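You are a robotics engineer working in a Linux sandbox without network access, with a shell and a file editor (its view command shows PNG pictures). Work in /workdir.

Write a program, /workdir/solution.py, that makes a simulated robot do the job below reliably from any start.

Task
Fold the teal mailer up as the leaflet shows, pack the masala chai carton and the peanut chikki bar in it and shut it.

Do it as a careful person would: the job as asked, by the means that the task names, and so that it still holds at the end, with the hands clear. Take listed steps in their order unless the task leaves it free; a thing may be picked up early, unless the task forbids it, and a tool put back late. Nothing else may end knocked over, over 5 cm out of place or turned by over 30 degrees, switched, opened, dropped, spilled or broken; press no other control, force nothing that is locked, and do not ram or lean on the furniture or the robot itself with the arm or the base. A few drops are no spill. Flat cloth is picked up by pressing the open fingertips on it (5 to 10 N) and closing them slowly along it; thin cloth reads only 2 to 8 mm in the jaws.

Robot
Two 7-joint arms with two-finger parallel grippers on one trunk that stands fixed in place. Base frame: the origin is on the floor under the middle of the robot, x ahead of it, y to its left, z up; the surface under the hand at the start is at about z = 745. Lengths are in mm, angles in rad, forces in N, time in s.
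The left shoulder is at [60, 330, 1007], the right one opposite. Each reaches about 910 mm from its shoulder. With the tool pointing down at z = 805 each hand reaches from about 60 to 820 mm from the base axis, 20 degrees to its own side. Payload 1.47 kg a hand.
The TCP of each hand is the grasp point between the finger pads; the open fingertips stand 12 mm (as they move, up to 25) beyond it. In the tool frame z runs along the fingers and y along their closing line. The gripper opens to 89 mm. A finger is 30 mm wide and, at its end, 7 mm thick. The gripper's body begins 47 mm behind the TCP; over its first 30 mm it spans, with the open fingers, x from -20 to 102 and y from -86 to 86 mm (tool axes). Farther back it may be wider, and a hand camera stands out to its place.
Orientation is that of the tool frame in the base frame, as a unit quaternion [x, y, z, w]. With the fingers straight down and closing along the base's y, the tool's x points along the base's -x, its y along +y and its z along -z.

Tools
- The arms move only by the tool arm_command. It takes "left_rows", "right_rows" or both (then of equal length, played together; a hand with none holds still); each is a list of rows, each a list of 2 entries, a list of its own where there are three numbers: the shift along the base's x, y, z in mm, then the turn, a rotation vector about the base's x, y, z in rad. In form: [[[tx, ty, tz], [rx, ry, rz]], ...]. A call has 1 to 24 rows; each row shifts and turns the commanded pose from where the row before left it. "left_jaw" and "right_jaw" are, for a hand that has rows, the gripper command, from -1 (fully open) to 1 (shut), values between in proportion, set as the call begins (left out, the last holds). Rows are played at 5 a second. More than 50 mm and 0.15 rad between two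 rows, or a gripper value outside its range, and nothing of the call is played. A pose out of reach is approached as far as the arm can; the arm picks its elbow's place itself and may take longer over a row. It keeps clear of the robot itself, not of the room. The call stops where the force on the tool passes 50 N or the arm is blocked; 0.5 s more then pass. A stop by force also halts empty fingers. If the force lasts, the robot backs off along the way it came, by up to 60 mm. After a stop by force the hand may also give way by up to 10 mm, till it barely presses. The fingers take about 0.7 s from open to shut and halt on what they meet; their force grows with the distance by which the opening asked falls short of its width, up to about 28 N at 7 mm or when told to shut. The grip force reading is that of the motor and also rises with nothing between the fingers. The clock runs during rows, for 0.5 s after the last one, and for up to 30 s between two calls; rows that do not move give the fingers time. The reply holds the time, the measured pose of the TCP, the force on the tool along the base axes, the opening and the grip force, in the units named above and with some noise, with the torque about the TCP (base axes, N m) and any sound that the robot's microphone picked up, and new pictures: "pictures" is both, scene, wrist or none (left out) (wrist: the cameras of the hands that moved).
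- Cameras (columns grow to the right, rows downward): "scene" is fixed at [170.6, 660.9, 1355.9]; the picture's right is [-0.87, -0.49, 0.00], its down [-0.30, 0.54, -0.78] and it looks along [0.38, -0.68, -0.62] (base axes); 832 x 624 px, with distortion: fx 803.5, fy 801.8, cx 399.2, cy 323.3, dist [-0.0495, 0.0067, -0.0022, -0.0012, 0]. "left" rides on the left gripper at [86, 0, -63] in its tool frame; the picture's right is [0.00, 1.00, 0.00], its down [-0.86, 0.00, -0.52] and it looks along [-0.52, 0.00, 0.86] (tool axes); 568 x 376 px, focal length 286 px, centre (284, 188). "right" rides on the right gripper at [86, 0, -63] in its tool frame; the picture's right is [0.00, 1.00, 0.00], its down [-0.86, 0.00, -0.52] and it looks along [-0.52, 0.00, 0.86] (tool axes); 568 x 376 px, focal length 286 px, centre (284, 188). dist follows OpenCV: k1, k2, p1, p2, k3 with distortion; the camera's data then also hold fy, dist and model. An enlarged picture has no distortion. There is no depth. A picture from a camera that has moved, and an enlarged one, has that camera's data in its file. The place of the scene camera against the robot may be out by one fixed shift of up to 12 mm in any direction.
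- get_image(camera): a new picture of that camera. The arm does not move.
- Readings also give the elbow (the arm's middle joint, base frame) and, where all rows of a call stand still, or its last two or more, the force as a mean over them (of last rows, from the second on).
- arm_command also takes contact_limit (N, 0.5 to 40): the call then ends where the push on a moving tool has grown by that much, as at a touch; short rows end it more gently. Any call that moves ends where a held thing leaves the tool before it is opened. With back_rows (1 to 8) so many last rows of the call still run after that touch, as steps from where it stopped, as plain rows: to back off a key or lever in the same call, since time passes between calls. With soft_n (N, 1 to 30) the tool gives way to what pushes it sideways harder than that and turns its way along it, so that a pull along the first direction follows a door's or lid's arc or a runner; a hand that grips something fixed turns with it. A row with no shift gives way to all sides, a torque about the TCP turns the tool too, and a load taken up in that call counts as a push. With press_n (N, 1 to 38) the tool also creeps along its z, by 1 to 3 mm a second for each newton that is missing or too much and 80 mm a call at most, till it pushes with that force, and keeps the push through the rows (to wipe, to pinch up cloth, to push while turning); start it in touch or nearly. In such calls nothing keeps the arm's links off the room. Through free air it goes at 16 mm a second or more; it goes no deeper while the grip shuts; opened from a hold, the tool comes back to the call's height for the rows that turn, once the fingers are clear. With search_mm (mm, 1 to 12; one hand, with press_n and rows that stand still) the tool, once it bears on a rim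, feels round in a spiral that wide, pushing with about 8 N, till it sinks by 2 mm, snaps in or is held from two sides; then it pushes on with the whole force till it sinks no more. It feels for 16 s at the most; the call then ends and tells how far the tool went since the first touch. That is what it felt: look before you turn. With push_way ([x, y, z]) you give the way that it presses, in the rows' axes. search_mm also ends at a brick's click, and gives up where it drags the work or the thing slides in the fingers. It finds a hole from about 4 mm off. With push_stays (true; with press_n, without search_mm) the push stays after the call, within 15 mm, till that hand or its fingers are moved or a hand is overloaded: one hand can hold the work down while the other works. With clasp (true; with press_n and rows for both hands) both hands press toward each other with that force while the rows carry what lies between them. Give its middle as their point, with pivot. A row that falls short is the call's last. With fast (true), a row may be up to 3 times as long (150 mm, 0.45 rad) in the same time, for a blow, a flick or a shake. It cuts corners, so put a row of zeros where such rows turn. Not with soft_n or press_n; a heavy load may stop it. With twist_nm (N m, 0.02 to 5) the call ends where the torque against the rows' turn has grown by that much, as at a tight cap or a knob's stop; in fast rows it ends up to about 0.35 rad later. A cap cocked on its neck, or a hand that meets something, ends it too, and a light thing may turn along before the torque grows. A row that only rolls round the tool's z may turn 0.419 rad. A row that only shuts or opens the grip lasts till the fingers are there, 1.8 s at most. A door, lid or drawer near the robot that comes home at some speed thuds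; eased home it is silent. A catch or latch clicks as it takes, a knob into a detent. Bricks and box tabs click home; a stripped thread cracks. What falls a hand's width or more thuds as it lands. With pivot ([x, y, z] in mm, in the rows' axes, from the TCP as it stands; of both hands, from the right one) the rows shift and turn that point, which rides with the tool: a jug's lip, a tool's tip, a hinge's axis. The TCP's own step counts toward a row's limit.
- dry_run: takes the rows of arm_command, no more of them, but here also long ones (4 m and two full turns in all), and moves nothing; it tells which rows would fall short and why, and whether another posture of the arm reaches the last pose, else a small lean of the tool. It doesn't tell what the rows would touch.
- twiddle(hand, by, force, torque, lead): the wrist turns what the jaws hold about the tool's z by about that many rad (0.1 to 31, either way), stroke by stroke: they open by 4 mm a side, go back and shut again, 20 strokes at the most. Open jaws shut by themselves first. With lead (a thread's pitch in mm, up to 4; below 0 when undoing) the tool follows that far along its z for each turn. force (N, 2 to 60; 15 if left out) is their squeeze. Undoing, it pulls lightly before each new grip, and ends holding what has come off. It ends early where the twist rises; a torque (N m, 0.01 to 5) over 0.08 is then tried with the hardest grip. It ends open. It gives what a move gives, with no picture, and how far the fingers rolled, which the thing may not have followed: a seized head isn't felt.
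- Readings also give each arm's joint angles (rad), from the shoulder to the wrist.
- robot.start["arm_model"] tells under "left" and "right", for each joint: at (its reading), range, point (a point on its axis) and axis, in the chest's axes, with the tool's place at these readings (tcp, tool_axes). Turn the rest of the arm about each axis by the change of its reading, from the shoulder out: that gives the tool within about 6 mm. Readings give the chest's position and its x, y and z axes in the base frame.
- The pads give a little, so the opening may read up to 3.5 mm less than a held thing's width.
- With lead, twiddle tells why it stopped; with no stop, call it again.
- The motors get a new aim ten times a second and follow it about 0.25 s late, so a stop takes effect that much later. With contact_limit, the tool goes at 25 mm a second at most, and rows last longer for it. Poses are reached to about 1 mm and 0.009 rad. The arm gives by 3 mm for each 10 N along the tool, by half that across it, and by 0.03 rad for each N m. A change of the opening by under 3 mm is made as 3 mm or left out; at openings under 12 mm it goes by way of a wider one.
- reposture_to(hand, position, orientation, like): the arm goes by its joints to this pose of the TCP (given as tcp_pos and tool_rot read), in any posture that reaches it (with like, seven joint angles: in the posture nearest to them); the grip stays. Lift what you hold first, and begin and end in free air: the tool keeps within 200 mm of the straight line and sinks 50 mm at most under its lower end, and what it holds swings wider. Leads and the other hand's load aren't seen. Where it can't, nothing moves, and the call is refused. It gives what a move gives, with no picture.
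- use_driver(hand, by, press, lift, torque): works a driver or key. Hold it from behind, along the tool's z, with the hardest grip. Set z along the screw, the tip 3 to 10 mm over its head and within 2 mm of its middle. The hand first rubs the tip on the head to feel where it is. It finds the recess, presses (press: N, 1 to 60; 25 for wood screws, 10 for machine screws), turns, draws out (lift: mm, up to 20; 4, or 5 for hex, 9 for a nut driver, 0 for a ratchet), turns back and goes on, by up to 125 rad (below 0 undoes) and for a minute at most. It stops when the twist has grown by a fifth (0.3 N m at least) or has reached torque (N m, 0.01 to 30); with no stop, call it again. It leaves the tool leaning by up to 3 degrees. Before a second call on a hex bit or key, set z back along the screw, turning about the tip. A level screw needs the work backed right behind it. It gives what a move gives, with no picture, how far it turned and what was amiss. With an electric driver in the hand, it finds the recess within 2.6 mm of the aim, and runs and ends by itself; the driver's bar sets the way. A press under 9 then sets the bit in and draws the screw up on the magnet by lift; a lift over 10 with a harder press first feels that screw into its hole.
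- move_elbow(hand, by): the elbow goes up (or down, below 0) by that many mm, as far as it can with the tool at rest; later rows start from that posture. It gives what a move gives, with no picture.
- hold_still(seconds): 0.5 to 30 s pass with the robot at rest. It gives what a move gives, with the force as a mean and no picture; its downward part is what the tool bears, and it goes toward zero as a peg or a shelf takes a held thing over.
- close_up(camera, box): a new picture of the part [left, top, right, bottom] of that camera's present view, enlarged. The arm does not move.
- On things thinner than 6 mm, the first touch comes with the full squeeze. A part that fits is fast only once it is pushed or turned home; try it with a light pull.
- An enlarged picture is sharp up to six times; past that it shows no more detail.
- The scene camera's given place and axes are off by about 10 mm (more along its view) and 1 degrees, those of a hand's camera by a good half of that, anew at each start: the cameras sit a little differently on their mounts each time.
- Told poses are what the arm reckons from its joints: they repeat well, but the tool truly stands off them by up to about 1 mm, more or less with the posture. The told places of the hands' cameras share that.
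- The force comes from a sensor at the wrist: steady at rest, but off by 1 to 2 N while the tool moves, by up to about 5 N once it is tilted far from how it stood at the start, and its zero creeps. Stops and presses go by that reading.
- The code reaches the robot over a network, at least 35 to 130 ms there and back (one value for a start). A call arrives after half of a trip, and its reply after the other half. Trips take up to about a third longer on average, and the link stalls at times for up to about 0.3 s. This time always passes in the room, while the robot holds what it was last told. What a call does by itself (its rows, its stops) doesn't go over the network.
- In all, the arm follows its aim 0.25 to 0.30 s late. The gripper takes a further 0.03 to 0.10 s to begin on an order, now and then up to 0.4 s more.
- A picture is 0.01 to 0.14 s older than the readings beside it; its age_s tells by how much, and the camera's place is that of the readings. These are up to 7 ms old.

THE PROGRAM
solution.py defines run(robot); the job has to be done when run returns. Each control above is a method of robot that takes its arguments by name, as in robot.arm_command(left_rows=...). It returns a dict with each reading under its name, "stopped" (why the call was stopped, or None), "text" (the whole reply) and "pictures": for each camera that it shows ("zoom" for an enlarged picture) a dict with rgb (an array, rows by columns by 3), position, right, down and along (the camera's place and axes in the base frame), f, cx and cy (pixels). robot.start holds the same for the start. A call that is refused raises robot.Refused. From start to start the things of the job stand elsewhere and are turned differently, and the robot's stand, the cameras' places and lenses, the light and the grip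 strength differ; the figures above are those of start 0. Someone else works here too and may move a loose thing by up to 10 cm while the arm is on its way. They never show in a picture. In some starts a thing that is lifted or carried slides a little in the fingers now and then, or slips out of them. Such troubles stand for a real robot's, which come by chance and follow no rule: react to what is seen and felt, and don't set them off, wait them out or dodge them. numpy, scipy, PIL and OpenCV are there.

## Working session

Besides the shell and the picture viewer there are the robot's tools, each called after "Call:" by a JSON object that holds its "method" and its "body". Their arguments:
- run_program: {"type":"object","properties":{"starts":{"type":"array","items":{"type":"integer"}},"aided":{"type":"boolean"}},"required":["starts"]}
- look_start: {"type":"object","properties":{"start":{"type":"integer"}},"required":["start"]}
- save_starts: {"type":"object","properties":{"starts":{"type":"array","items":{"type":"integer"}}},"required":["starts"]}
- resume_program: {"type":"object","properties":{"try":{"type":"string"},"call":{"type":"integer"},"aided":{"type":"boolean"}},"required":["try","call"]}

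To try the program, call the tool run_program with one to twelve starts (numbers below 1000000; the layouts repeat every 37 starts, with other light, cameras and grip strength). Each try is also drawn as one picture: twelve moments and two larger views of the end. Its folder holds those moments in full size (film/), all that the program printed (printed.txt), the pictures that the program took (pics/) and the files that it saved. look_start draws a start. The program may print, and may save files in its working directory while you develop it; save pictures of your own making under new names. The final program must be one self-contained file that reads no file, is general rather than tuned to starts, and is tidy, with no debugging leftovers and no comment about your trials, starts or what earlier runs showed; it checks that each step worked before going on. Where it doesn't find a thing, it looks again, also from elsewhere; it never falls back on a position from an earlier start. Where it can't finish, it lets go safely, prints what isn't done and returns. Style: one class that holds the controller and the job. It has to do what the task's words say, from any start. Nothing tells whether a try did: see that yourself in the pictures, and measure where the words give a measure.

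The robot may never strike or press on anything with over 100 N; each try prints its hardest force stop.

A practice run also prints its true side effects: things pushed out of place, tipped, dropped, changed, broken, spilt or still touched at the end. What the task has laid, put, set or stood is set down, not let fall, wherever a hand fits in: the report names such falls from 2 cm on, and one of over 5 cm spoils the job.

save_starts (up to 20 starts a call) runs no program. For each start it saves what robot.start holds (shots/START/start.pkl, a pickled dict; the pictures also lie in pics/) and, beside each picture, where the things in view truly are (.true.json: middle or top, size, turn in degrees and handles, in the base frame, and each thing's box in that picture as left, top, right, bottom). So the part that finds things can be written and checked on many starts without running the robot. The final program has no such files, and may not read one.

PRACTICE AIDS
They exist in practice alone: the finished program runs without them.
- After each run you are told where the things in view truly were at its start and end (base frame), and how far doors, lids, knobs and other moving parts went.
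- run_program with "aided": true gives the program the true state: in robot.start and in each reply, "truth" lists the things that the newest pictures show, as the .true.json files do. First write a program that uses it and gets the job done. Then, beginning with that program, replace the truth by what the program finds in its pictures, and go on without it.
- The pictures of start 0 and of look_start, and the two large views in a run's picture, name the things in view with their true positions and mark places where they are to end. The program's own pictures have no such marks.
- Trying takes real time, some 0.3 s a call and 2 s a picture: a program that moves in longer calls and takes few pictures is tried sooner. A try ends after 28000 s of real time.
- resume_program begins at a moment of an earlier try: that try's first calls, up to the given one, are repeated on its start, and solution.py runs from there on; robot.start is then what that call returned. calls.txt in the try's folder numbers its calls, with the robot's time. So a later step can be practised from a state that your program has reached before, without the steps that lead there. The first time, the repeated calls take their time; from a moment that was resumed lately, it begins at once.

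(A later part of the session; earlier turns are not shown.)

```bash
cd /workdir && wc -l src/*.py solution.py && cmp solution.py good_095.py && cat src/2motion.py
```

```text
   210 src/1head.py
   148 src/2motion.py
   191 src/3vision.py
    94 src/4things.py
   124 src/5arrange.py
   388 src/6fold.py
   222 src/7pack.py
    76 src/8job.py
    76 src/9dev.py
  1450 solution.py
  2979 total
    # ------------------------------------------------------------------ readings

    def note(self, reply):
        self.reading.update(reply)
        self.clicks += sum(line.count("click") for line in reply["text"].split("\n") if line.startswith("heard"))

    def read(self, g, name):
        return np.array(self.reading[f"{HAND[g]}_{name}"], float)

    def measured(self, g):
        """The hand's pose; its azimuth is counted on through the range of the last joint."""
        tcp, axes = self.read(g, "tcp_pos"), Rotation.from_quat(self.read(g, "tool_rot")).as_matrix()
        forearm = tcp - 200 * axes[:, 2] - self.read(g, "elbow")
        near = np.degrees(np.arctan2(forearm[1], forearm[0]) - g * self.read(g, "joint angles")[6])
        return np.r_[tcp, tool_angles(axes, near)]

    def on_hand(self, g, x=0, y=0, back=0):
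        """A point given in tool axes from between the fingertips, in the base frame."""
        pose = self.measured(g)
        return pose[:3] + tool_axes(*pose[3:]) @ vec(x, y, tip_length(max(0, self.read(g, "opening"))) - back)

    def tip(self, g, spot=(0, 0)):
        """Where a spot of the fingertips is, in the terms of that hand's waypoints."""
        return self.to_mailer(self.on_hand(g, spot[0], g * spot[1])) * (g, 1, 1)

    @staticmethod
    def require(condition, otherwise):
        if not condition:
            raise RuntimeError(otherwise)

    # ------------------------------------------------------------------ moving

    def pose(self, g, tip, azimuth, lean=(0, 0), spot=(0, 0), pitch=0, opening=None):
        """The pose for a waypoint; with pitch, the hand is then turned about the mailer's X."""
        heading = (azimuth if g > 0 else 180 - azimuth) + wrap(self.place[2] + 90) - 90
        axes = tool_axes(heading - self.place[2], g * lean[0], lean[1])
        axes = turn(0, 0, self.place[2]) @ turn(pitch, 0, 0) @ axes
        length = tip_length(self.opening[g] if opening is None else opening)
        tcp = self.to_base(vec(*tip) * (g, 1, 1)) - axes @ vec(spot[0], g * spot[1], length)
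        return np.r_[tcp, tool_angles(axes, heading)]

    def send(self, rows, jaws=None, **options):
        """One call of arm_command. Tells why it ended early, if that was a touch or a lost hold."""
        for g, opening in (jaws or {}).items():
            options[f"{HAND[g]}_jaw"] = float(np.clip(1 - 2 * opening / FULL_OPEN, -1, 1))
            self.opening[g] = opening
        for g, steps in rows.items():
            options[f"{HAND[g]}_rows"] = np.array(steps).tolist()
        self.note(self.robot.arm_command(**options))
        stopped, text = self.reading["stopped"], self.reading["text"]
        if stopped or "press_n" in options or "now the measured one" in text or "out of reach" in text:
            for g in rows:
                self.aim[g], self.aim_unsure[g] = self.measured(g), True
        self.require(not re.search("passed its limit|blocked", text), f"the arm was stopped ({stopped})")
        return stopped

    def move(self, paths, step=45, turn_step=8, dwell=0, carrying=False, **options):
        """Lead the hands through their lists of poses, in step with each other and on past a slight shortfall."""
        for g in paths:
            if self.aim_unsure[g] and (np.linalg.norm(self.read(g, "wrist_force")) < 2 or self.tip(g)[2] > 72):
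                self.aim[g], self.aim_unsure[g] = self.measured(g), False
        length = max(map(len, paths.values()))
        goals = [np.array([poses[min(i, len(poses) - 1)] for poses in paths.values()]) for i in range(length + dwell)]
        shortfalls = 0
        while goals:
            track = [np.array([self.aim[g] for g in paths])]
            for goal in goals:
                way = (goal - track[-1]).reshape(-1, 2, 3)
                count = (np.linalg.norm(way, axis=2) / (step, turn_step)).max()
                track += list(np.linspace(track[-1], goal, max(1, int(np.ceil(count - 1e-6))) + 1)[1:])
            part = np.array(track[:25])
            rows = {}
            for g, poses in zip(paths, part.swapaxes(0, 1)):
                rows[g] = [(b[:3] - a[:3], Rotation.from_matrix(tool_axes(*b[3:]) @ tool_axes(*a[3:]).T).as_rotvec())
                           for a, b in zip(poses, poses[1:])]
                self.aim[g] = poses[-1]
            stopped = self.send(rows, **options)
            if stopped and (carrying or "held thing" not in stopped):
                return stopped
            row = re.search(r"(?:stopped in|as the arm can:) row (\d+)", self.reading["text"])
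            goals = track[int(row[1]) + (not stopped):] if row else track[25:]
            if row and not stopped:
                shortfalls += 1
                miss = abs(track[int(row[1])] - [self.aim[g] for g in paths]).max()
                self.require(miss < 30 and shortfalls < 12, "the way is out of the arm's reach")
        return None

    def path(self, g, *waypoints, opening=None, **options):
        if opening is not None:
            options["jaws"] = {g: opening}
        return self.move({g: [self.pose(g, *point, opening=opening) for point in waypoints]}, **options)

    def shift(self, g, *offsets, **options):
        """Move by offsets in the base frame, each counted from the present aim."""
        return self.move({g: [self.aim[g] + np.r_[offset, 0, 0, 0] for offset in offsets]}, **options)

    def jaw(self, g, opening, rows=2):
        self.send({g: [STILL] * rows}, {g: opening})

    def press(self, g, newtons, rows, way=-UP, **options):
        self.send({g: [STILL] * rows}, press_n=newtons, push_way=(way / np.linalg.norm(way)).tolist(), **options)

    def kinematics(self, g, joints):
        """The TCP, the tool's axes and the Jacobian (turns weighed by 200 mm) at these joint angles."""
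        model = self.arm_model[HAND[g]]
        axes, origin, hinges = np.eye(3), np.zeros(3), []
        for point, axis, change in zip(model["point"], model["axis"], np.degrees(joints - model["at"])):
            point, axis = axes @ point + origin, axes @ axis
            hinges.append((point, axis))
            spin = turn(*axis * change)
            axes, origin = spin @ axes, spin @ (origin - point) + point
        tcp, (points, directions) = axes @ model["tcp"] + origin, np.swapaxes(hinges, 0, 1)
        jacobian = np.c_[np.cross(directions, tcp - points), 200 * directions].T
        return tcp + self.reading["chest position"], axes @ np.transpose(model["tool_axes"]), jacobian

    def shoulder(self, g):
        return complex(*self.arm_model[HAND[g]]["point"][0][:2])

    def overreach(self, g, pose):
        """By how much a pose lies farther out than the arm reaches with ease."""
        x, y, z = pose[:3] - HAND_LENGTH * tool_axes(*pose[3:])[:, 2]
        reach = WRIST_OFFSET + np.sqrt(ARM_LENGTH ** 2 - (z - self.reading["chest position"][2]) ** 2)
        return abs(complex(x, y) - self.shoulder(g)) - reach

    def within_reach(self, g, pose):
        outward = complex(*pose[:2]) - self.shoulder(g)
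        return pose - max(0, self.overreach(g, pose)) * vec(outward.real, outward.imag, 0, 0, 0, 0) / abs(outward)

    def repose(self, g, pose):
        """Go to a pose in free air, or as near as the arm reaches, with the elbow up."""
        pose = self.within_reach(g, pose)
        heading = np.angle(complex(*pose[:2]) - self.shoulder(g))
        joints = vec(g * heading, 0, 0, 1.7, 0, 1.4, g * (heading - np.radians(pose[3])))
        for _ in range(40):
            tcp, axes, jacobian = self.kinematics(g, joints)
            miss = np.r_[pose[:3] - tcp, 200 * Rotation.from_matrix(tool_axes(*pose[3:]) @ axes.T).as_rotvec()]
            jacobian[:, 2] = 0
            change = jacobian.T @ np.linalg.solve(jacobian @ jacobian.T + 25 * np.eye(6), miss)
            joints += change * 0.4 / max(0.4, abs(change).max())
        joints = np.clip(joints, *np.transpose(self.arm_model[HAND[g]]["range"]))
        orientation = Rotation.from_matrix(tool_axes(*pose[3:])).as_quat()
        try:
            self.note(self.robot.reposture_to(hand=HAND[g], position=pose[:3].tolist(),
                                              orientation=orientation.tolist(), like=joints.tolist()))
            self.aim[g], self.aim_unsure[g] = self.measured(g), True
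        except self.robot.Refused:
            self.move({g: [pose]})
```

```bash
cd /workdir && cat t2.py; echo ------; cat sw.py; echo -----; cat build.py; echo ----; cat ed.py
```

```text
from sw import *
R=[r for r in pickle.load(open('v/sw.pkl','rb')) if r['step']>=0]
print('via',frames(1,vec(0,0,0,1.7,0,1.4,0))[1:],)
for lo,hi in [(0,.5),(.5,.6),(.6,.7),(.7,.8),(.8,1),(1,4)]:
    X=[r for r in R if lo<abs(r['q0'][2])<=hi and r['way']<100]; print(lo,hi,len(X),np.percentile([r['sw'] for r in X],[50,90,100]).round(),'sink',min(r['dev'][2] for r in X).round())
for out,cl in [(0,2.4),(.15,2.4)]:
  O=[]
  for r in R:
    if abs(r['q0'][2])<=0.7: continue
    g=r['g']; tcp=frames(g,r['q1'])[1]; sh=np.array(AM[HAND[g]]['point'][0]); h=np.arctan2(*(tcp-sh)[1::-1])
    up=vec(g*h-out,0,0,1.7,0,1.4,r['q1'][6]); tw=np.clip(r['q0'][2],-cl,cl); a=up+tw*vec(-1,0,1,0,0,0,0)
    W=[r['q0'],a,up,r['q1']]; sw=[];sink=[];G=[]
    for q0,q1 in zip(W,W[1:]):
        Q=np.linspace(q0,q1,7); P=np.array([frames(g,q)[1] for q in Q]); sw.append(np.linalg.norm(P-np.linspace(P[0],P[-1],7),axis=1).max()); sink.append(min(P[0,2],P[-1,2])-P[:,2].min())
        G+=[gap(*((q,r['other']) if g>0 else (r['other'],q)))[0] for q in Q]
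    O.append((*sw,*sink,min(G),abs(a[0]),r['step'],r['gap0']))
  O=np.array(O); print(out,len(O),'max',O.max(0),'p90',np.percentile(O,90,axis=0)[:6],'gaps',O[O[:,6].argsort()[:6]][:,[6,8,9]].round().tolist())
------
from body import *
def swings(pat):
    for d in sorted(glob.glob(pat)):
        try: S=list(states(d)); L=open(d+'/log.txt').read()
        except: continue
        st=[(int(m[2]),int(m[1])) for m in re.finditer(r'STEP (\d+) .* call (\d+)',L)]
        for a,b in zip(S,S[1:]):
            if b[1] not in('repose','reposture'): continue
            i=int(abs(a[3][2]-b[3][2]).max()>abs(a[3][0]-b[3][0]).max()); g=1-2*i; q0,q1=a[3][2*i],b[3][2*i]
            Q=np.linspace(q0,q1,11); P=np.array([frames(g,q)[1] for q in Q]); dev=P-np.linspace(P[0],P[-1],11); k=np.linalg.norm(dev,axis=1).argmax()
            G=[gap(*((q,a[3][2]) if g>0 else (a[3][0],q)))[0] for q in Q]
            yield dict(d=d[5:],n=b[0],step=max([s for c,s in st if c<b[0]],default=-1),g=g,q0=q0,q1=q1,dev=dev[k],sw=np.linalg.norm(dev[k]),gap=min(G),gap0=min(G[0],G[-1]),other=a[3][2-2*i],way=np.linalg.norm(P[0]-P[-1]))
if __name__=='__main__':
    R=list(swings(sys.argv[1])); pickle.dump(R,open('v/sw.pkl','wb')); print(len(R),np.percentile([r['sw'] for r in R],[50,75,90,97,99,100]))
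    for s in range(19):
        X=[r for r in R if r['step']==s]
        if X: print(s,len(X),'swing',np.percentile([r['sw'] for r in X],[50,90,100]).round(),'j3',np.percentile([abs(r['q0'][2]) for r in X],[50,90,100]),'gap',round(min(r['gap'] for r in X)))
    for r in sorted(R,key=lambda r:-r['sw'])[:8]+sorted(R,key=lambda r:r['gap'])[:6]: print(r['d'],r['n'],r['step'],r['g'],r['q0'],r['q1'],r['dev'].round(),round(r['gap']),round(r['gap0']))
-----
"""build.py final | build.py [last=N] [trouble=N] [from=runs/X/sNN.pkl]"""
import sys,glob,base64,zlib,pickle
a=dict(x.split('=') for x in sys.argv[1:] if '=' in x)
s=''.join(open(f).read() for f in sorted(glob.glob('src/[1-8]*.py')))
if 'final' in sys.argv: s=''.join(l for l in s.splitlines(True) if '#DEV' not in l)
else:
    s+=open('src/9dev.py').read()+f"LAST={a.get('last',99)}\nMAXTROUBLE={a.get('trouble',0)}\nRESUME=None\nPROBE={a.get('probe','').split(',')}\n"
    if 'from' in a:
        b=open(a['from'],'rb').read()
        if 'at' in a: b=pickle.dumps({**pickle.loads(b),**pickle.load(open(a['from'][:-7]+'v%03d.pkl'%int(a['at']),'rb'))['state'],'n':int(a['at'])})
        s+=f"RESUME=pickle.loads(zlib.decompress(base64.b64decode({base64.b64encode(zlib.compress(b))!r})))\n"; print('resume at call',pickle.loads(b)['n'])
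if 'extra' in a: s+=open(a['extra']).read()
compile(s,'solution.py','exec'); open('solution.py','w').write(s)
----
def ed(f,*pairs):
    import glob
    f=glob.glob(f'/workdir/src/{f}*.py')[0]; s=open(f).read()
    for a,b in zip(pairs[::2],pairs[1::2]):
        if isinstance(a,tuple):
            i=s.index(a[0]); k=s.index(a[1],i+1) if a[1] else len(s); s=s[:i]+b+s[k:]
        else:
            assert s.count(a)==1,(s.count(a),a); s=s.replace(a,b)
    open(f,'w').write(s)
```

```bash
cd /workdir && cat src/1head.py src/3vision.py
```

```text
"""Fold a roll-end tuck-top mailer, pack two things in it and shut it.

One hand holds the card while the other folds it. A hand is named by its sign g
(+1 right, -1 left). Waypoints are written for the right hand in the mailer's frame
(origin under the middle of its floor, X to the right, Y toward the lid) and are
mirrored for the left one. A hand's pose is [x, y, z, azimuth of its camera, lean
toward x, lean toward y]. Lengths are in mm, angles in degrees, forces in N.
"""
import re

import cv2
import numpy as np
from scipy.ndimage import distance_transform_edt
from scipy.optimize import minimize
from scipy.spatial.transform import Rotation

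HAND = {1: "right", -1: "left"}
TABLE_Z = 745.0
FULL_OPEN = 88.9
ARM_LENGTH, WRIST_OFFSET, HAND_LENGTH = 625, 76, 260  # shoulder to wrist, on to the tool's axis, on to the TCP
UP = np.array([0.0, 0.0, 1.0])
STILL = (np.zeros(3), np.zeros(3))

# Spots on the shut fingertips (tool x, y): away from the camera, toward it, outer face.
HEEL, TOE, PAD = (-14.7, 0), (14.7, 0), (0, 4)

# Where a hand presses the mailer to the table: place, play, azimuth, outward lean, fingertip spot, force.
HOLDS = {
    "blank": ((30, 30, 3), 14, 90, 33, PAD, 20),
    "back wall": ((70, 88, 3), 12, 90, 33, PAD, 22),
    "side wall": ((162, 10, 3), 20, 90, 33, PAD, 30),
    "floor": ((38, -9, 3), 12, 0, 26, TOE, 28),
    "rim": ((87, -20, 68), 10, 0, 15, HEEL, 22),
}

# Width, length and height of what is packed, and its place along the mailer's X.
GOODS = {"masala chai carton": ((50, 80, 20), -29), "peanut chikki bar": ((42, 80, 17), 40)}

HALF_CARD = 1.4
BLANK_MIDDLE = 60j
EASY_PLACE = 480 + 0j
FINGER_CREEP = 0.12  # share of its way by which a finger that drags card creeps over it
FLAP_LEAN = 55
OFF_LID = -3.5  # lean that keeps the back of a hand in the box clear of the upright lid
TABLE_CELL = 2.5
TABLE_GRID = np.arange(100, 1150, TABLE_CELL)[:, None] + 1j * np.arange(-750, 750, TABLE_CELL)


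def mirrored(half):
    return half + [(-x, y) for x, y in half[::-1]]


def blank_panels():
    """Each panel of the flat blank: its parent, a point and the axis of its crease, its outline."""
    ear = [(90, 59.5), (141.5, 59.5), (141.5, 101), (117, 115), (90, 117.5)]
    panels = {
        "floor": (None, None, None, mirrored([(93.4, -56.5), (93.4, 56.5)])),
        "front": ("floor", (0, -56.5), (-1, 0), mirrored([(90, -56.5), (90, -119.5), (11, -119.5), (6, -110)])),
        "back": ("floor", (0, 56.5), (1, 0), mirrored([(90, 56.5), (90, 119.8)])),
        "lid": ("back", (0, 119.8), (1, 0), mirrored([(82.3, 119.8), (82.3, 229.4)])),
        "flap": ("lid", (0, 229.4), (1, 0),
                 mirrored([(76.5, 229.4), (76.5, 265), (73.8, 275), (66.5, 282.3), (56.5, 285)])),
    }
    for g in HAND:
        sided = {
            "front ear": ("front", 90, [(x, -y) for x, y in ear]),
            "back ear": ("back", 90, ear),
            "outer": ("floor", 93.4, [(93.4, -56.5), (156.3, -56.5), (156.3, 56.5), (93.4, 56.5)]),
            "top": (("outer", g), 156.3, [(156.3, -53), (163.1, -53), (163.1, 53), (156.3, 53)]),
            "inner": (("top", g), 163.1, [(163.1, -52.5), (223.5, -50.5), (223.5, 50.5), (163.1, 52.5)]),
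            "wing": ("lid", 82.3, [(82.3, 122.5), (92, 123.3), (102, 130), (112, 138), (124, 151),
                                   (135.5, 169.5), (135.5, 203.5), (82.3, 222.5)]),
        }
        for name, (parent, crease, outline) in sided.items():
            panels[name, g] = (parent, (g * crease, 0), (0, -g), [(g * x, y) for x, y in outline])
    return panels


PANELS = blank_panels()


def vec(*values):
    return np.array(values, float)


def sind(a):
    return np.sin(np.radians(a))


def cosd(a):
    return np.cos(np.radians(a))


def cis(a):
    return np.exp(1j * np.radians(a))


def wrap(a):
    return (a + 180) % 360 - 180


def turn(x, y, z):
    """Rotation matrix of a rotation vector in degrees."""
    return cv2.Rodrigues(np.radians(vec(x, y, z)))[0]


def raised(places, z):
    """Points in space from places in the plane, given as complex numbers."""
    return np.stack(np.broadcast_arrays(np.real(places), np.imag(places), z), -1)


def tool_axes(azimuth, lean_x, lean_y):
    return turn(-lean_y, lean_x, 0) @ turn(0, 0, azimuth) @ np.diag([1.0, -1, -1])


def tool_angles(axes, near):
    """Azimuth and lean of a tool with these axes; of all equal azimuths the one next to near."""
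    up = -axes[:, 2]
    slant = np.hypot(*up[:2])
    lean = up[:2] / max(slant, 1e-9) * np.degrees(np.arctan2(slant, up[2]))
    x = turn(-lean[1], lean[0], 0).T @ axes[:, 0]
    return np.r_[near + wrap(np.degrees(np.arctan2(x[1], x[0])) - near), lean]


def tip_length(opening):
    """How far the fingertips stand beyond the TCP; the fingers swing on links of 55 mm."""
    return np.sqrt(55 ** 2 - (opening / 2 - 9) ** 2) - 29.9


def on_wall(end, angle, up, x):
    """Point on the outside of the front (end -1) or back (end +1) wall."""
    return vec(x, end * (56.5 + up * cosd(angle) + HALF_CARD * sind(angle)),
               HALF_CARD + up * sind(angle) - HALF_CARD * cosd(angle))


def on_lid(lid, along, flap=0, beyond=0, off=HALF_CARD):
    """Y and z of a point on the outside of the lid or, beyond its end, of the tuck flap."""
    return vec(56.5 - along * sind(lid) - beyond * sind(lid + flap) + off * cosd(lid + flap),
               64.7 + along * cosd(lid) + beyond * cosd(lid + flap) + off * sind(lid + flap))


def on_flap(lid, flap, beyond, off=HALF_CARD):
    return on_lid(lid, 109.6, flap, beyond, off)


def footprint(name, spot):
    """The corners of one of the goods that lies at x, y and turn."""
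    width, length, _ = GOODS[name][0]
    return complex(*spot[:2]) + cis(spot[2]) * (vec(-1, 1, 1, -1) * width + 1j * vec(-1, -1, 1, 1) * length) / 2


def rim_points(outline, spacing):
    """Evenly spread points on an outline and their outward normals, as complex numbers."""
    corners = np.array([complex(*p) for p in outline])
    sides = np.roll(corners, -1) - corners
    outward = -1j * np.sign((corners.conj() * sides).imag.sum())
    points = []
    for corner, side in zip(corners, sides):
        count = max(1, round(abs(side) / spacing))
        points += [(corner + side * (i + 0.5) / count, outward * side / abs(side)) for i in range(count)]
    return np.array(points).T


def both_faces(places):
    return np.vstack([raised(places, 0), raised(places, 2 * HALF_CARD)])


def sample(image, pixels):
    """Values of an image at a table of pixels; zero outside it."""
    return cv2.remap(image, np.clip(pixels, -9, 9999).astype(np.float32), None, cv2.INTER_LINEAR)


def grid_pixels(places):
    cells = (places - TABLE_GRID[0, 0]) / TABLE_CELL
    return np.stack([cells.imag, cells.real], -1)


def on_grid(image, places):
    """Values of a map of the table at these places."""
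    return sample(image, grid_pixels(np.atleast_2d(places)))


RIMS = {name: rim_points(panel[3], 6) for name, panel in PANELS.items()}
FACE_SPOTS = np.array([x + 1j * y for x in range(-200, 201, 10) for y in range(-100, 271, 10) if any(
    cv2.pointPolygonTest(np.float32(panel[3]), (x, y), True) >= 22 for panel in PANELS.values())])
CORNERS = {name: both_faces(np.array([complex(*p) for p in panel[3]])) for name, panel in PANELS.items()}


class MailerJob:
    """The controller and the job."""

    def __init__(self, robot):
        self.robot = robot
        self.reading = dict(robot.start)
        self.arm_model = robot.start["arm_model"]
        self.place = vec(0, 0, -90)  # x, y and turn of the mailer
        self.folds = {name: 0.0 for name in PANELS}
        self.tipped = False  # whether it lies on its back wall rather than on its floor
        self.mount = {g: np.zeros(6) for g in HAND}  # shift and turn of each camera on its mount
        self.opening = {g: self.read(g, "opening") for g in HAND}
        self.aim = {g: self.measured(g) for g in HAND}
        self.aim_unsure = {g: False for g in HAND}
        self.holds = {}  # for a hand that holds the mailer: "pinch" or one of HOLDS
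        self.loads = {}  # for a hand that carries one of GOODS: its name
        self.goods = {}  # where the things to pack were last seen
        self.edge = None  # a point on the table's near edge, and the heading into the table
        self.room = None  # map of how far it is to anything but bare table
        self.clicks = 0  # heard in the present step
        self.in_work = []  # the folds that the present step may change

    # ------------------------------------------------------------------ pictures

    def snap(self, g):
        """A picture from a hand's camera, with maps of what the robot hides, of what is teal and of cut card edges."""
        picture = self.robot.get_image(camera=HAND[g])["pictures"][HAND[g]]
        return self.view(g, picture)

    def view(self, g, picture):
        rgb = cv2.GaussianBlur(picture["rgb"].astype(np.float32), (0, 0), 0.8)
        view = dict(picture, g=g, rgb=rgb, axes=np.array([picture[k] for k in ("right", "down", "along")]))
        clear = self.clear_part(view)
        green = rgb[..., 1] - rgb[..., 0]
        teal = green > 0.13 * (rgb[..., 1] + rgb[..., 0]) + 4
        teal = cv2.morphologyEx(np.uint8(teal), cv2.MORPH_CLOSE, np.ones((7, 7)))
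        brown = cv2.morphologyEx(rgb[..., 0], cv2.MORPH_TOPHAT, np.ones((9, 9))) / (rgb[..., 0] + 20)
        view.update(clear=clear, green=green, teal=np.where(teal, np.float32(1), -clear),
                    cut_edges=cv2.GaussianBlur(brown * teal * clear, (0, 0), 1.5))
        return view

    def clear_part(self, view):
        """1 where the view is free, 0 on its hand's fingers and on the other hand and forearm."""
        g, clear = view["g"], np.ones(view["rgb"].shape[:2], np.float32)
        half = self.read(g, "opening") / 2
        finger, links = [(-2, -2), (6, -2), (14, 30), (14, 55), (-2, 55)], [(-2, 44), (26, 44), (45, 70), (-half, 70)]
        for side in (1, -1):
            for profile in (finger, links):
                part = [self.on_hand(g, x, side * (half + y), back) for x in (-17, 17) for y, back in profile]
                cv2.fillConvexPoly(clear, cv2.convexHull(np.int32(self.project(view, np.array(part)))), 0)
        half = self.read(-g, "opening") / 2
        balls = [(0, side * y, back, radius) for side in (1, -1)
                 for y, back, radius in ((half, 6, 18), (half + 4, 28, 22), (half + 14, 52, 28), (32, 85, 36))]
        balls += [(86, 0, 100, 32), (45, 0, 115, 30)] + [(0, 0, back, 52) for back in range(120, 300, 30)]
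        balls = [(self.on_hand(-g, *ball[:3]), ball[3]) for ball in balls]
        balls += [(centre, 65) for centre in np.linspace(balls[-1][0], self.read(-g, "elbow"), 9)]
        beyond_mailer = np.linalg.norm((self.rim() - view["position"])[:, :2], axis=1).max()
        for centre, radius in balls:
            ray = self.to_camera(view, centre)
            if -g in self.holds and np.linalg.norm((centre - view["position"])[:2]) > beyond_mailer:
                continue
            if ray[2] > max(radius, 0.5 * np.linalg.norm(ray)):
                size = view["f"] * radius * np.linalg.norm(ray) / ray[2] ** 2
                cv2.circle(clear, self.project(view, centre).astype(int).tolist(), int(size), 0, -1)
        return clear

    def to_camera(self, view, points):
        mount = self.mount[view["g"]]
        return ((points - view["position"]) @ view["axes"].T - mount[:3]) @ turn(*mount[3:])

    def project(self, view, points):
        rays = self.to_camera(view, points)
        return view["f"] * rays[..., :2] / np.maximum(rays[..., 2:], 5) + [view["cx"] - 0.5, view["cy"] - 0.5]

    def from_above(self, view, image, grid, height=0):
        """An image of a view, laid on a level grid of places at that height over the table."""
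        return sample(image, self.project(view, raised(grid, TABLE_Z + height)))

    # ------------------------------------------------------------------ seeing the mailer

    def to_base(self, points):
        return np.asarray(points, float) @ turn(0, 0, self.place[2]).T + vec(*self.place[:2], TABLE_Z)

    def to_mailer(self, points):
        return (points - vec(*self.place[:2], TABLE_Z)) @ turn(0, 0, self.place[2])

    def folded(self, points):
        """Where points of the flat blank's panels are now, in the base frame."""
        axes, hinge = turn(0, 0, self.place[2]) @ turn(-self.folds["back"] * self.tipped, 0, 0), vec(0, 56.5, HALF_CARD)
        frames = {"floor": (axes, self.to_base(hinge) - axes @ hinge)}
        for name, (parent, crease, axis, _) in PANELS.items():
            if parent:
                axes, origin = frames[parent]
                bent = axes @ turn(axis[0] * self.folds[name], axis[1] * self.folds[name], 0)
                frames[name] = bent, origin + (axes - bent) @ vec(*crease, HALF_CARD)
        return [points[name] @ axes.T + origin for name, (axes, origin) in frames.items()]

    def rim(self, margin=0):
        return np.vstack(self.folded({name: both_faces(p + margin * n) for name, (p, n) in RIMS.items()}))

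    def silhouette(self, view):
        mask = np.zeros(view["teal"].shape, np.float32)
        for corners in self.folded(CORNERS):
            for face in np.split(self.project(view, corners), 2):
                cv2.fillPoly(mask, [np.round(8 * face).astype(np.int32)], 1, shift=3)
        return mask

    def match_edges(self, view, reach):
        """Rim points on the expected silhouette, their normals in the picture and where the teal
        really ends along these; then how many points were looked for."""
        pixels = self.project(view, self.rim())
        ahead = self.folded({name: both_faces(p + 1j * n) for name, (p, n) in RIMS.items()})
        normals = (self.project(view, np.vstack(ahead)) - pixels) @ [[0, 1], [-1, 0]]
        normals /= np.linalg.norm(normals, axis=1, keepdims=True) + 1e-9

        def across(image, steps):
            return sample(image, pixels[:, None] + np.asarray(steps)[:, None] * normals[:, None])

        sides = across(self.silhouette(view), [-5, -3, -1.4, 1.4, 3, 5])
        behind, before = sides[:, :3].max(1) > 0.4, sides[:, 3:].max(1) > 0.4
        normals[before] *= -1
        sought = (behind != before) & (across(view["clear"], [-4, 4]).min(1) > 0.99)
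        steps = np.arange(-reach - 3, reach + 4)
        teal, green = across(view["teal"], steps), across(view["green"], steps)
        ends = (teal[:, 1:-5] > 0.5) & (teal[:, 5:-1] < -0.9)
        drop = green[:, :-2] - green[:, 2:]
        strength = ends * drop[:, 2:-2] / (1 + (steps[3:-3] / reach) ** 2)
        found = np.flatnonzero(sought & (strength.max(1) > 0))
        window = strength[found].argmax(1)[:, None] + np.arange(5)
        weights = np.maximum(drop[found[:, None], window], 0) ** 2
        offsets = (weights * steps[window + 1]).sum(1) / weights.sum(1)
        return found, normals[found], (pixels * normals).sum(1)[found] + offsets, sought.sum()

    def fit(self, views, calibrate=False):
        """Fit the mailer's place and folds (and the cameras' mounts) to its outline in the views.
        Tells whether the outline was found and fixes the place."""
        names = [name for name in PANELS if self.folds[name]]
        slack = [5 if name in ("front", "back", "lid", "flap") or name[0] == "wing" else 3 for name in names]
        slack = np.r_[30, 30, 10, slack, [5, 5, 5, 0.6, 0.6, 0.6] * 2 * calibrate]
        prior = np.r_[self.place, [self.folds[name] for name in names], self.mount[1], self.mount[-1]]

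        def misses(change, matches):
            state = prior.copy()
            state[:len(slack)] += change * slack
            self.place, self.mount = state[:3], {1: state[-12:-6], -1: state[-6:]}
            self.folds.update(zip(names, state[3:]))
            rim = self.rim()
            return np.concatenate([(self.project(view, rim[found]) * normals).sum(1) - ends
                                   for view, (found, normals, ends, _) in zip(views, matches)])

        change, unit = np.zeros(len(slack)), np.eye(len(slack))
        for reach in (24, 16, 10, 6, 4, 3):
            matches = [self.match_edges(view, reach) for view in views]
            miss = misses(change, matches)
            slopes = np.array([misses(change + 1e-3 * e, matches) - miss for e in unit]).T / 1e-3
            step = np.zeros(len(slack))
            for _ in range(5):
                weights = 0.25 / (1 + ((miss + slopes @ step) / (reach / 4)) ** 2)
                information = slopes.T * weights @ slopes + unit
                step = -np.linalg.solve(information, slopes.T @ (weights * miss) + change)
            change += step
            miss = misses(change, matches)
        agreement = (abs(miss) < 1.5).sum() / max(60, sum(match[3] for match in matches))
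        doubt = (np.sqrt(np.diag(np.linalg.inv(information))) * slack)[:3]
        self.agreement, self.doubt = agreement, doubt  #DEV
        return agreement > 0.6 and doubt.max() < 1.5

    def search(self, views, turns):
        """Set the mailer's place to where on the table, at one of these turns, most of it is teal."""
        cell, border, layer = 5, 60, 15
        grid = np.arange(0, 1150, cell)[:, None] + 1j * np.arange(-800, 800, cell)
        points = self.to_mailer(self.rim(-4))[::3]
        levels = np.round(points[:, 2] / layer).astype(int)
        teal = {level: sum(self.from_above(view, view["teal"], grid, level * layer) for view in views)
                for level in set(levels)}
        inner = grid[border:-border, border:-border]
        best = -np.inf
        for angle in turns:
            cells = np.round(points @ turn(0, 0, angle).T / cell).astype(int) + border
            score = sum(teal[level][i:i + inner.shape[0], j:j + inner.shape[1]]
                        for level, (i, j, _) in zip(levels, cells))
            if score.max() > best:
                best, spot = score.max(), inner.flat[score.argmax()]
                self.place = vec(spot.real, spot.imag, angle)

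    def overlap(self, views):
        """Teal pixels less other pixels within the expected silhouettes."""
        return sum((self.silhouette(view) * view["teal"]).sum() for view in views)

    def settle(self, views, guesses):
        """Set the mailer's place to the one with most overlap that is reached from these guesses."""
        def loss(place):
            self.place = place
            return -self.overlap(views)

        simplex = np.vstack([np.zeros(3), np.diag([40, 40, 15])])
        self.place = min((minimize(loss, guess, method="Nelder-Mead", options={"initial_simplex": guess + simplex,
                                                                               "maxfev": 90})
                          for guess in guesses), key=lambda result: result.fun).x

    def scan_fold(self, views, name):
        """Set a fold to the angle that explains the views best; in doubt it stays as expected."""
        expected, scores = self.folds[name], {}
        middles = {panel: raised(points, HALF_CARD) for panel, (points, _) in RIMS.items()}
        for angle in [expected, *range(-15, 130, 3)]:
            self.folds[name] = angle
            rim = self.folded(middles)[list(PANELS).index(name)]
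            scores[angle] = self.overlap(views) - 4 * min(abs(angle - expected), 25)
            if name[0].endswith("ear"):
                scores[angle] += 150 * sum(sample(view["cut_edges"], self.project(view, rim)[None]).sum()
                                           for view in views)
        self.folds[name] = max(scores, key=scores.get)
```

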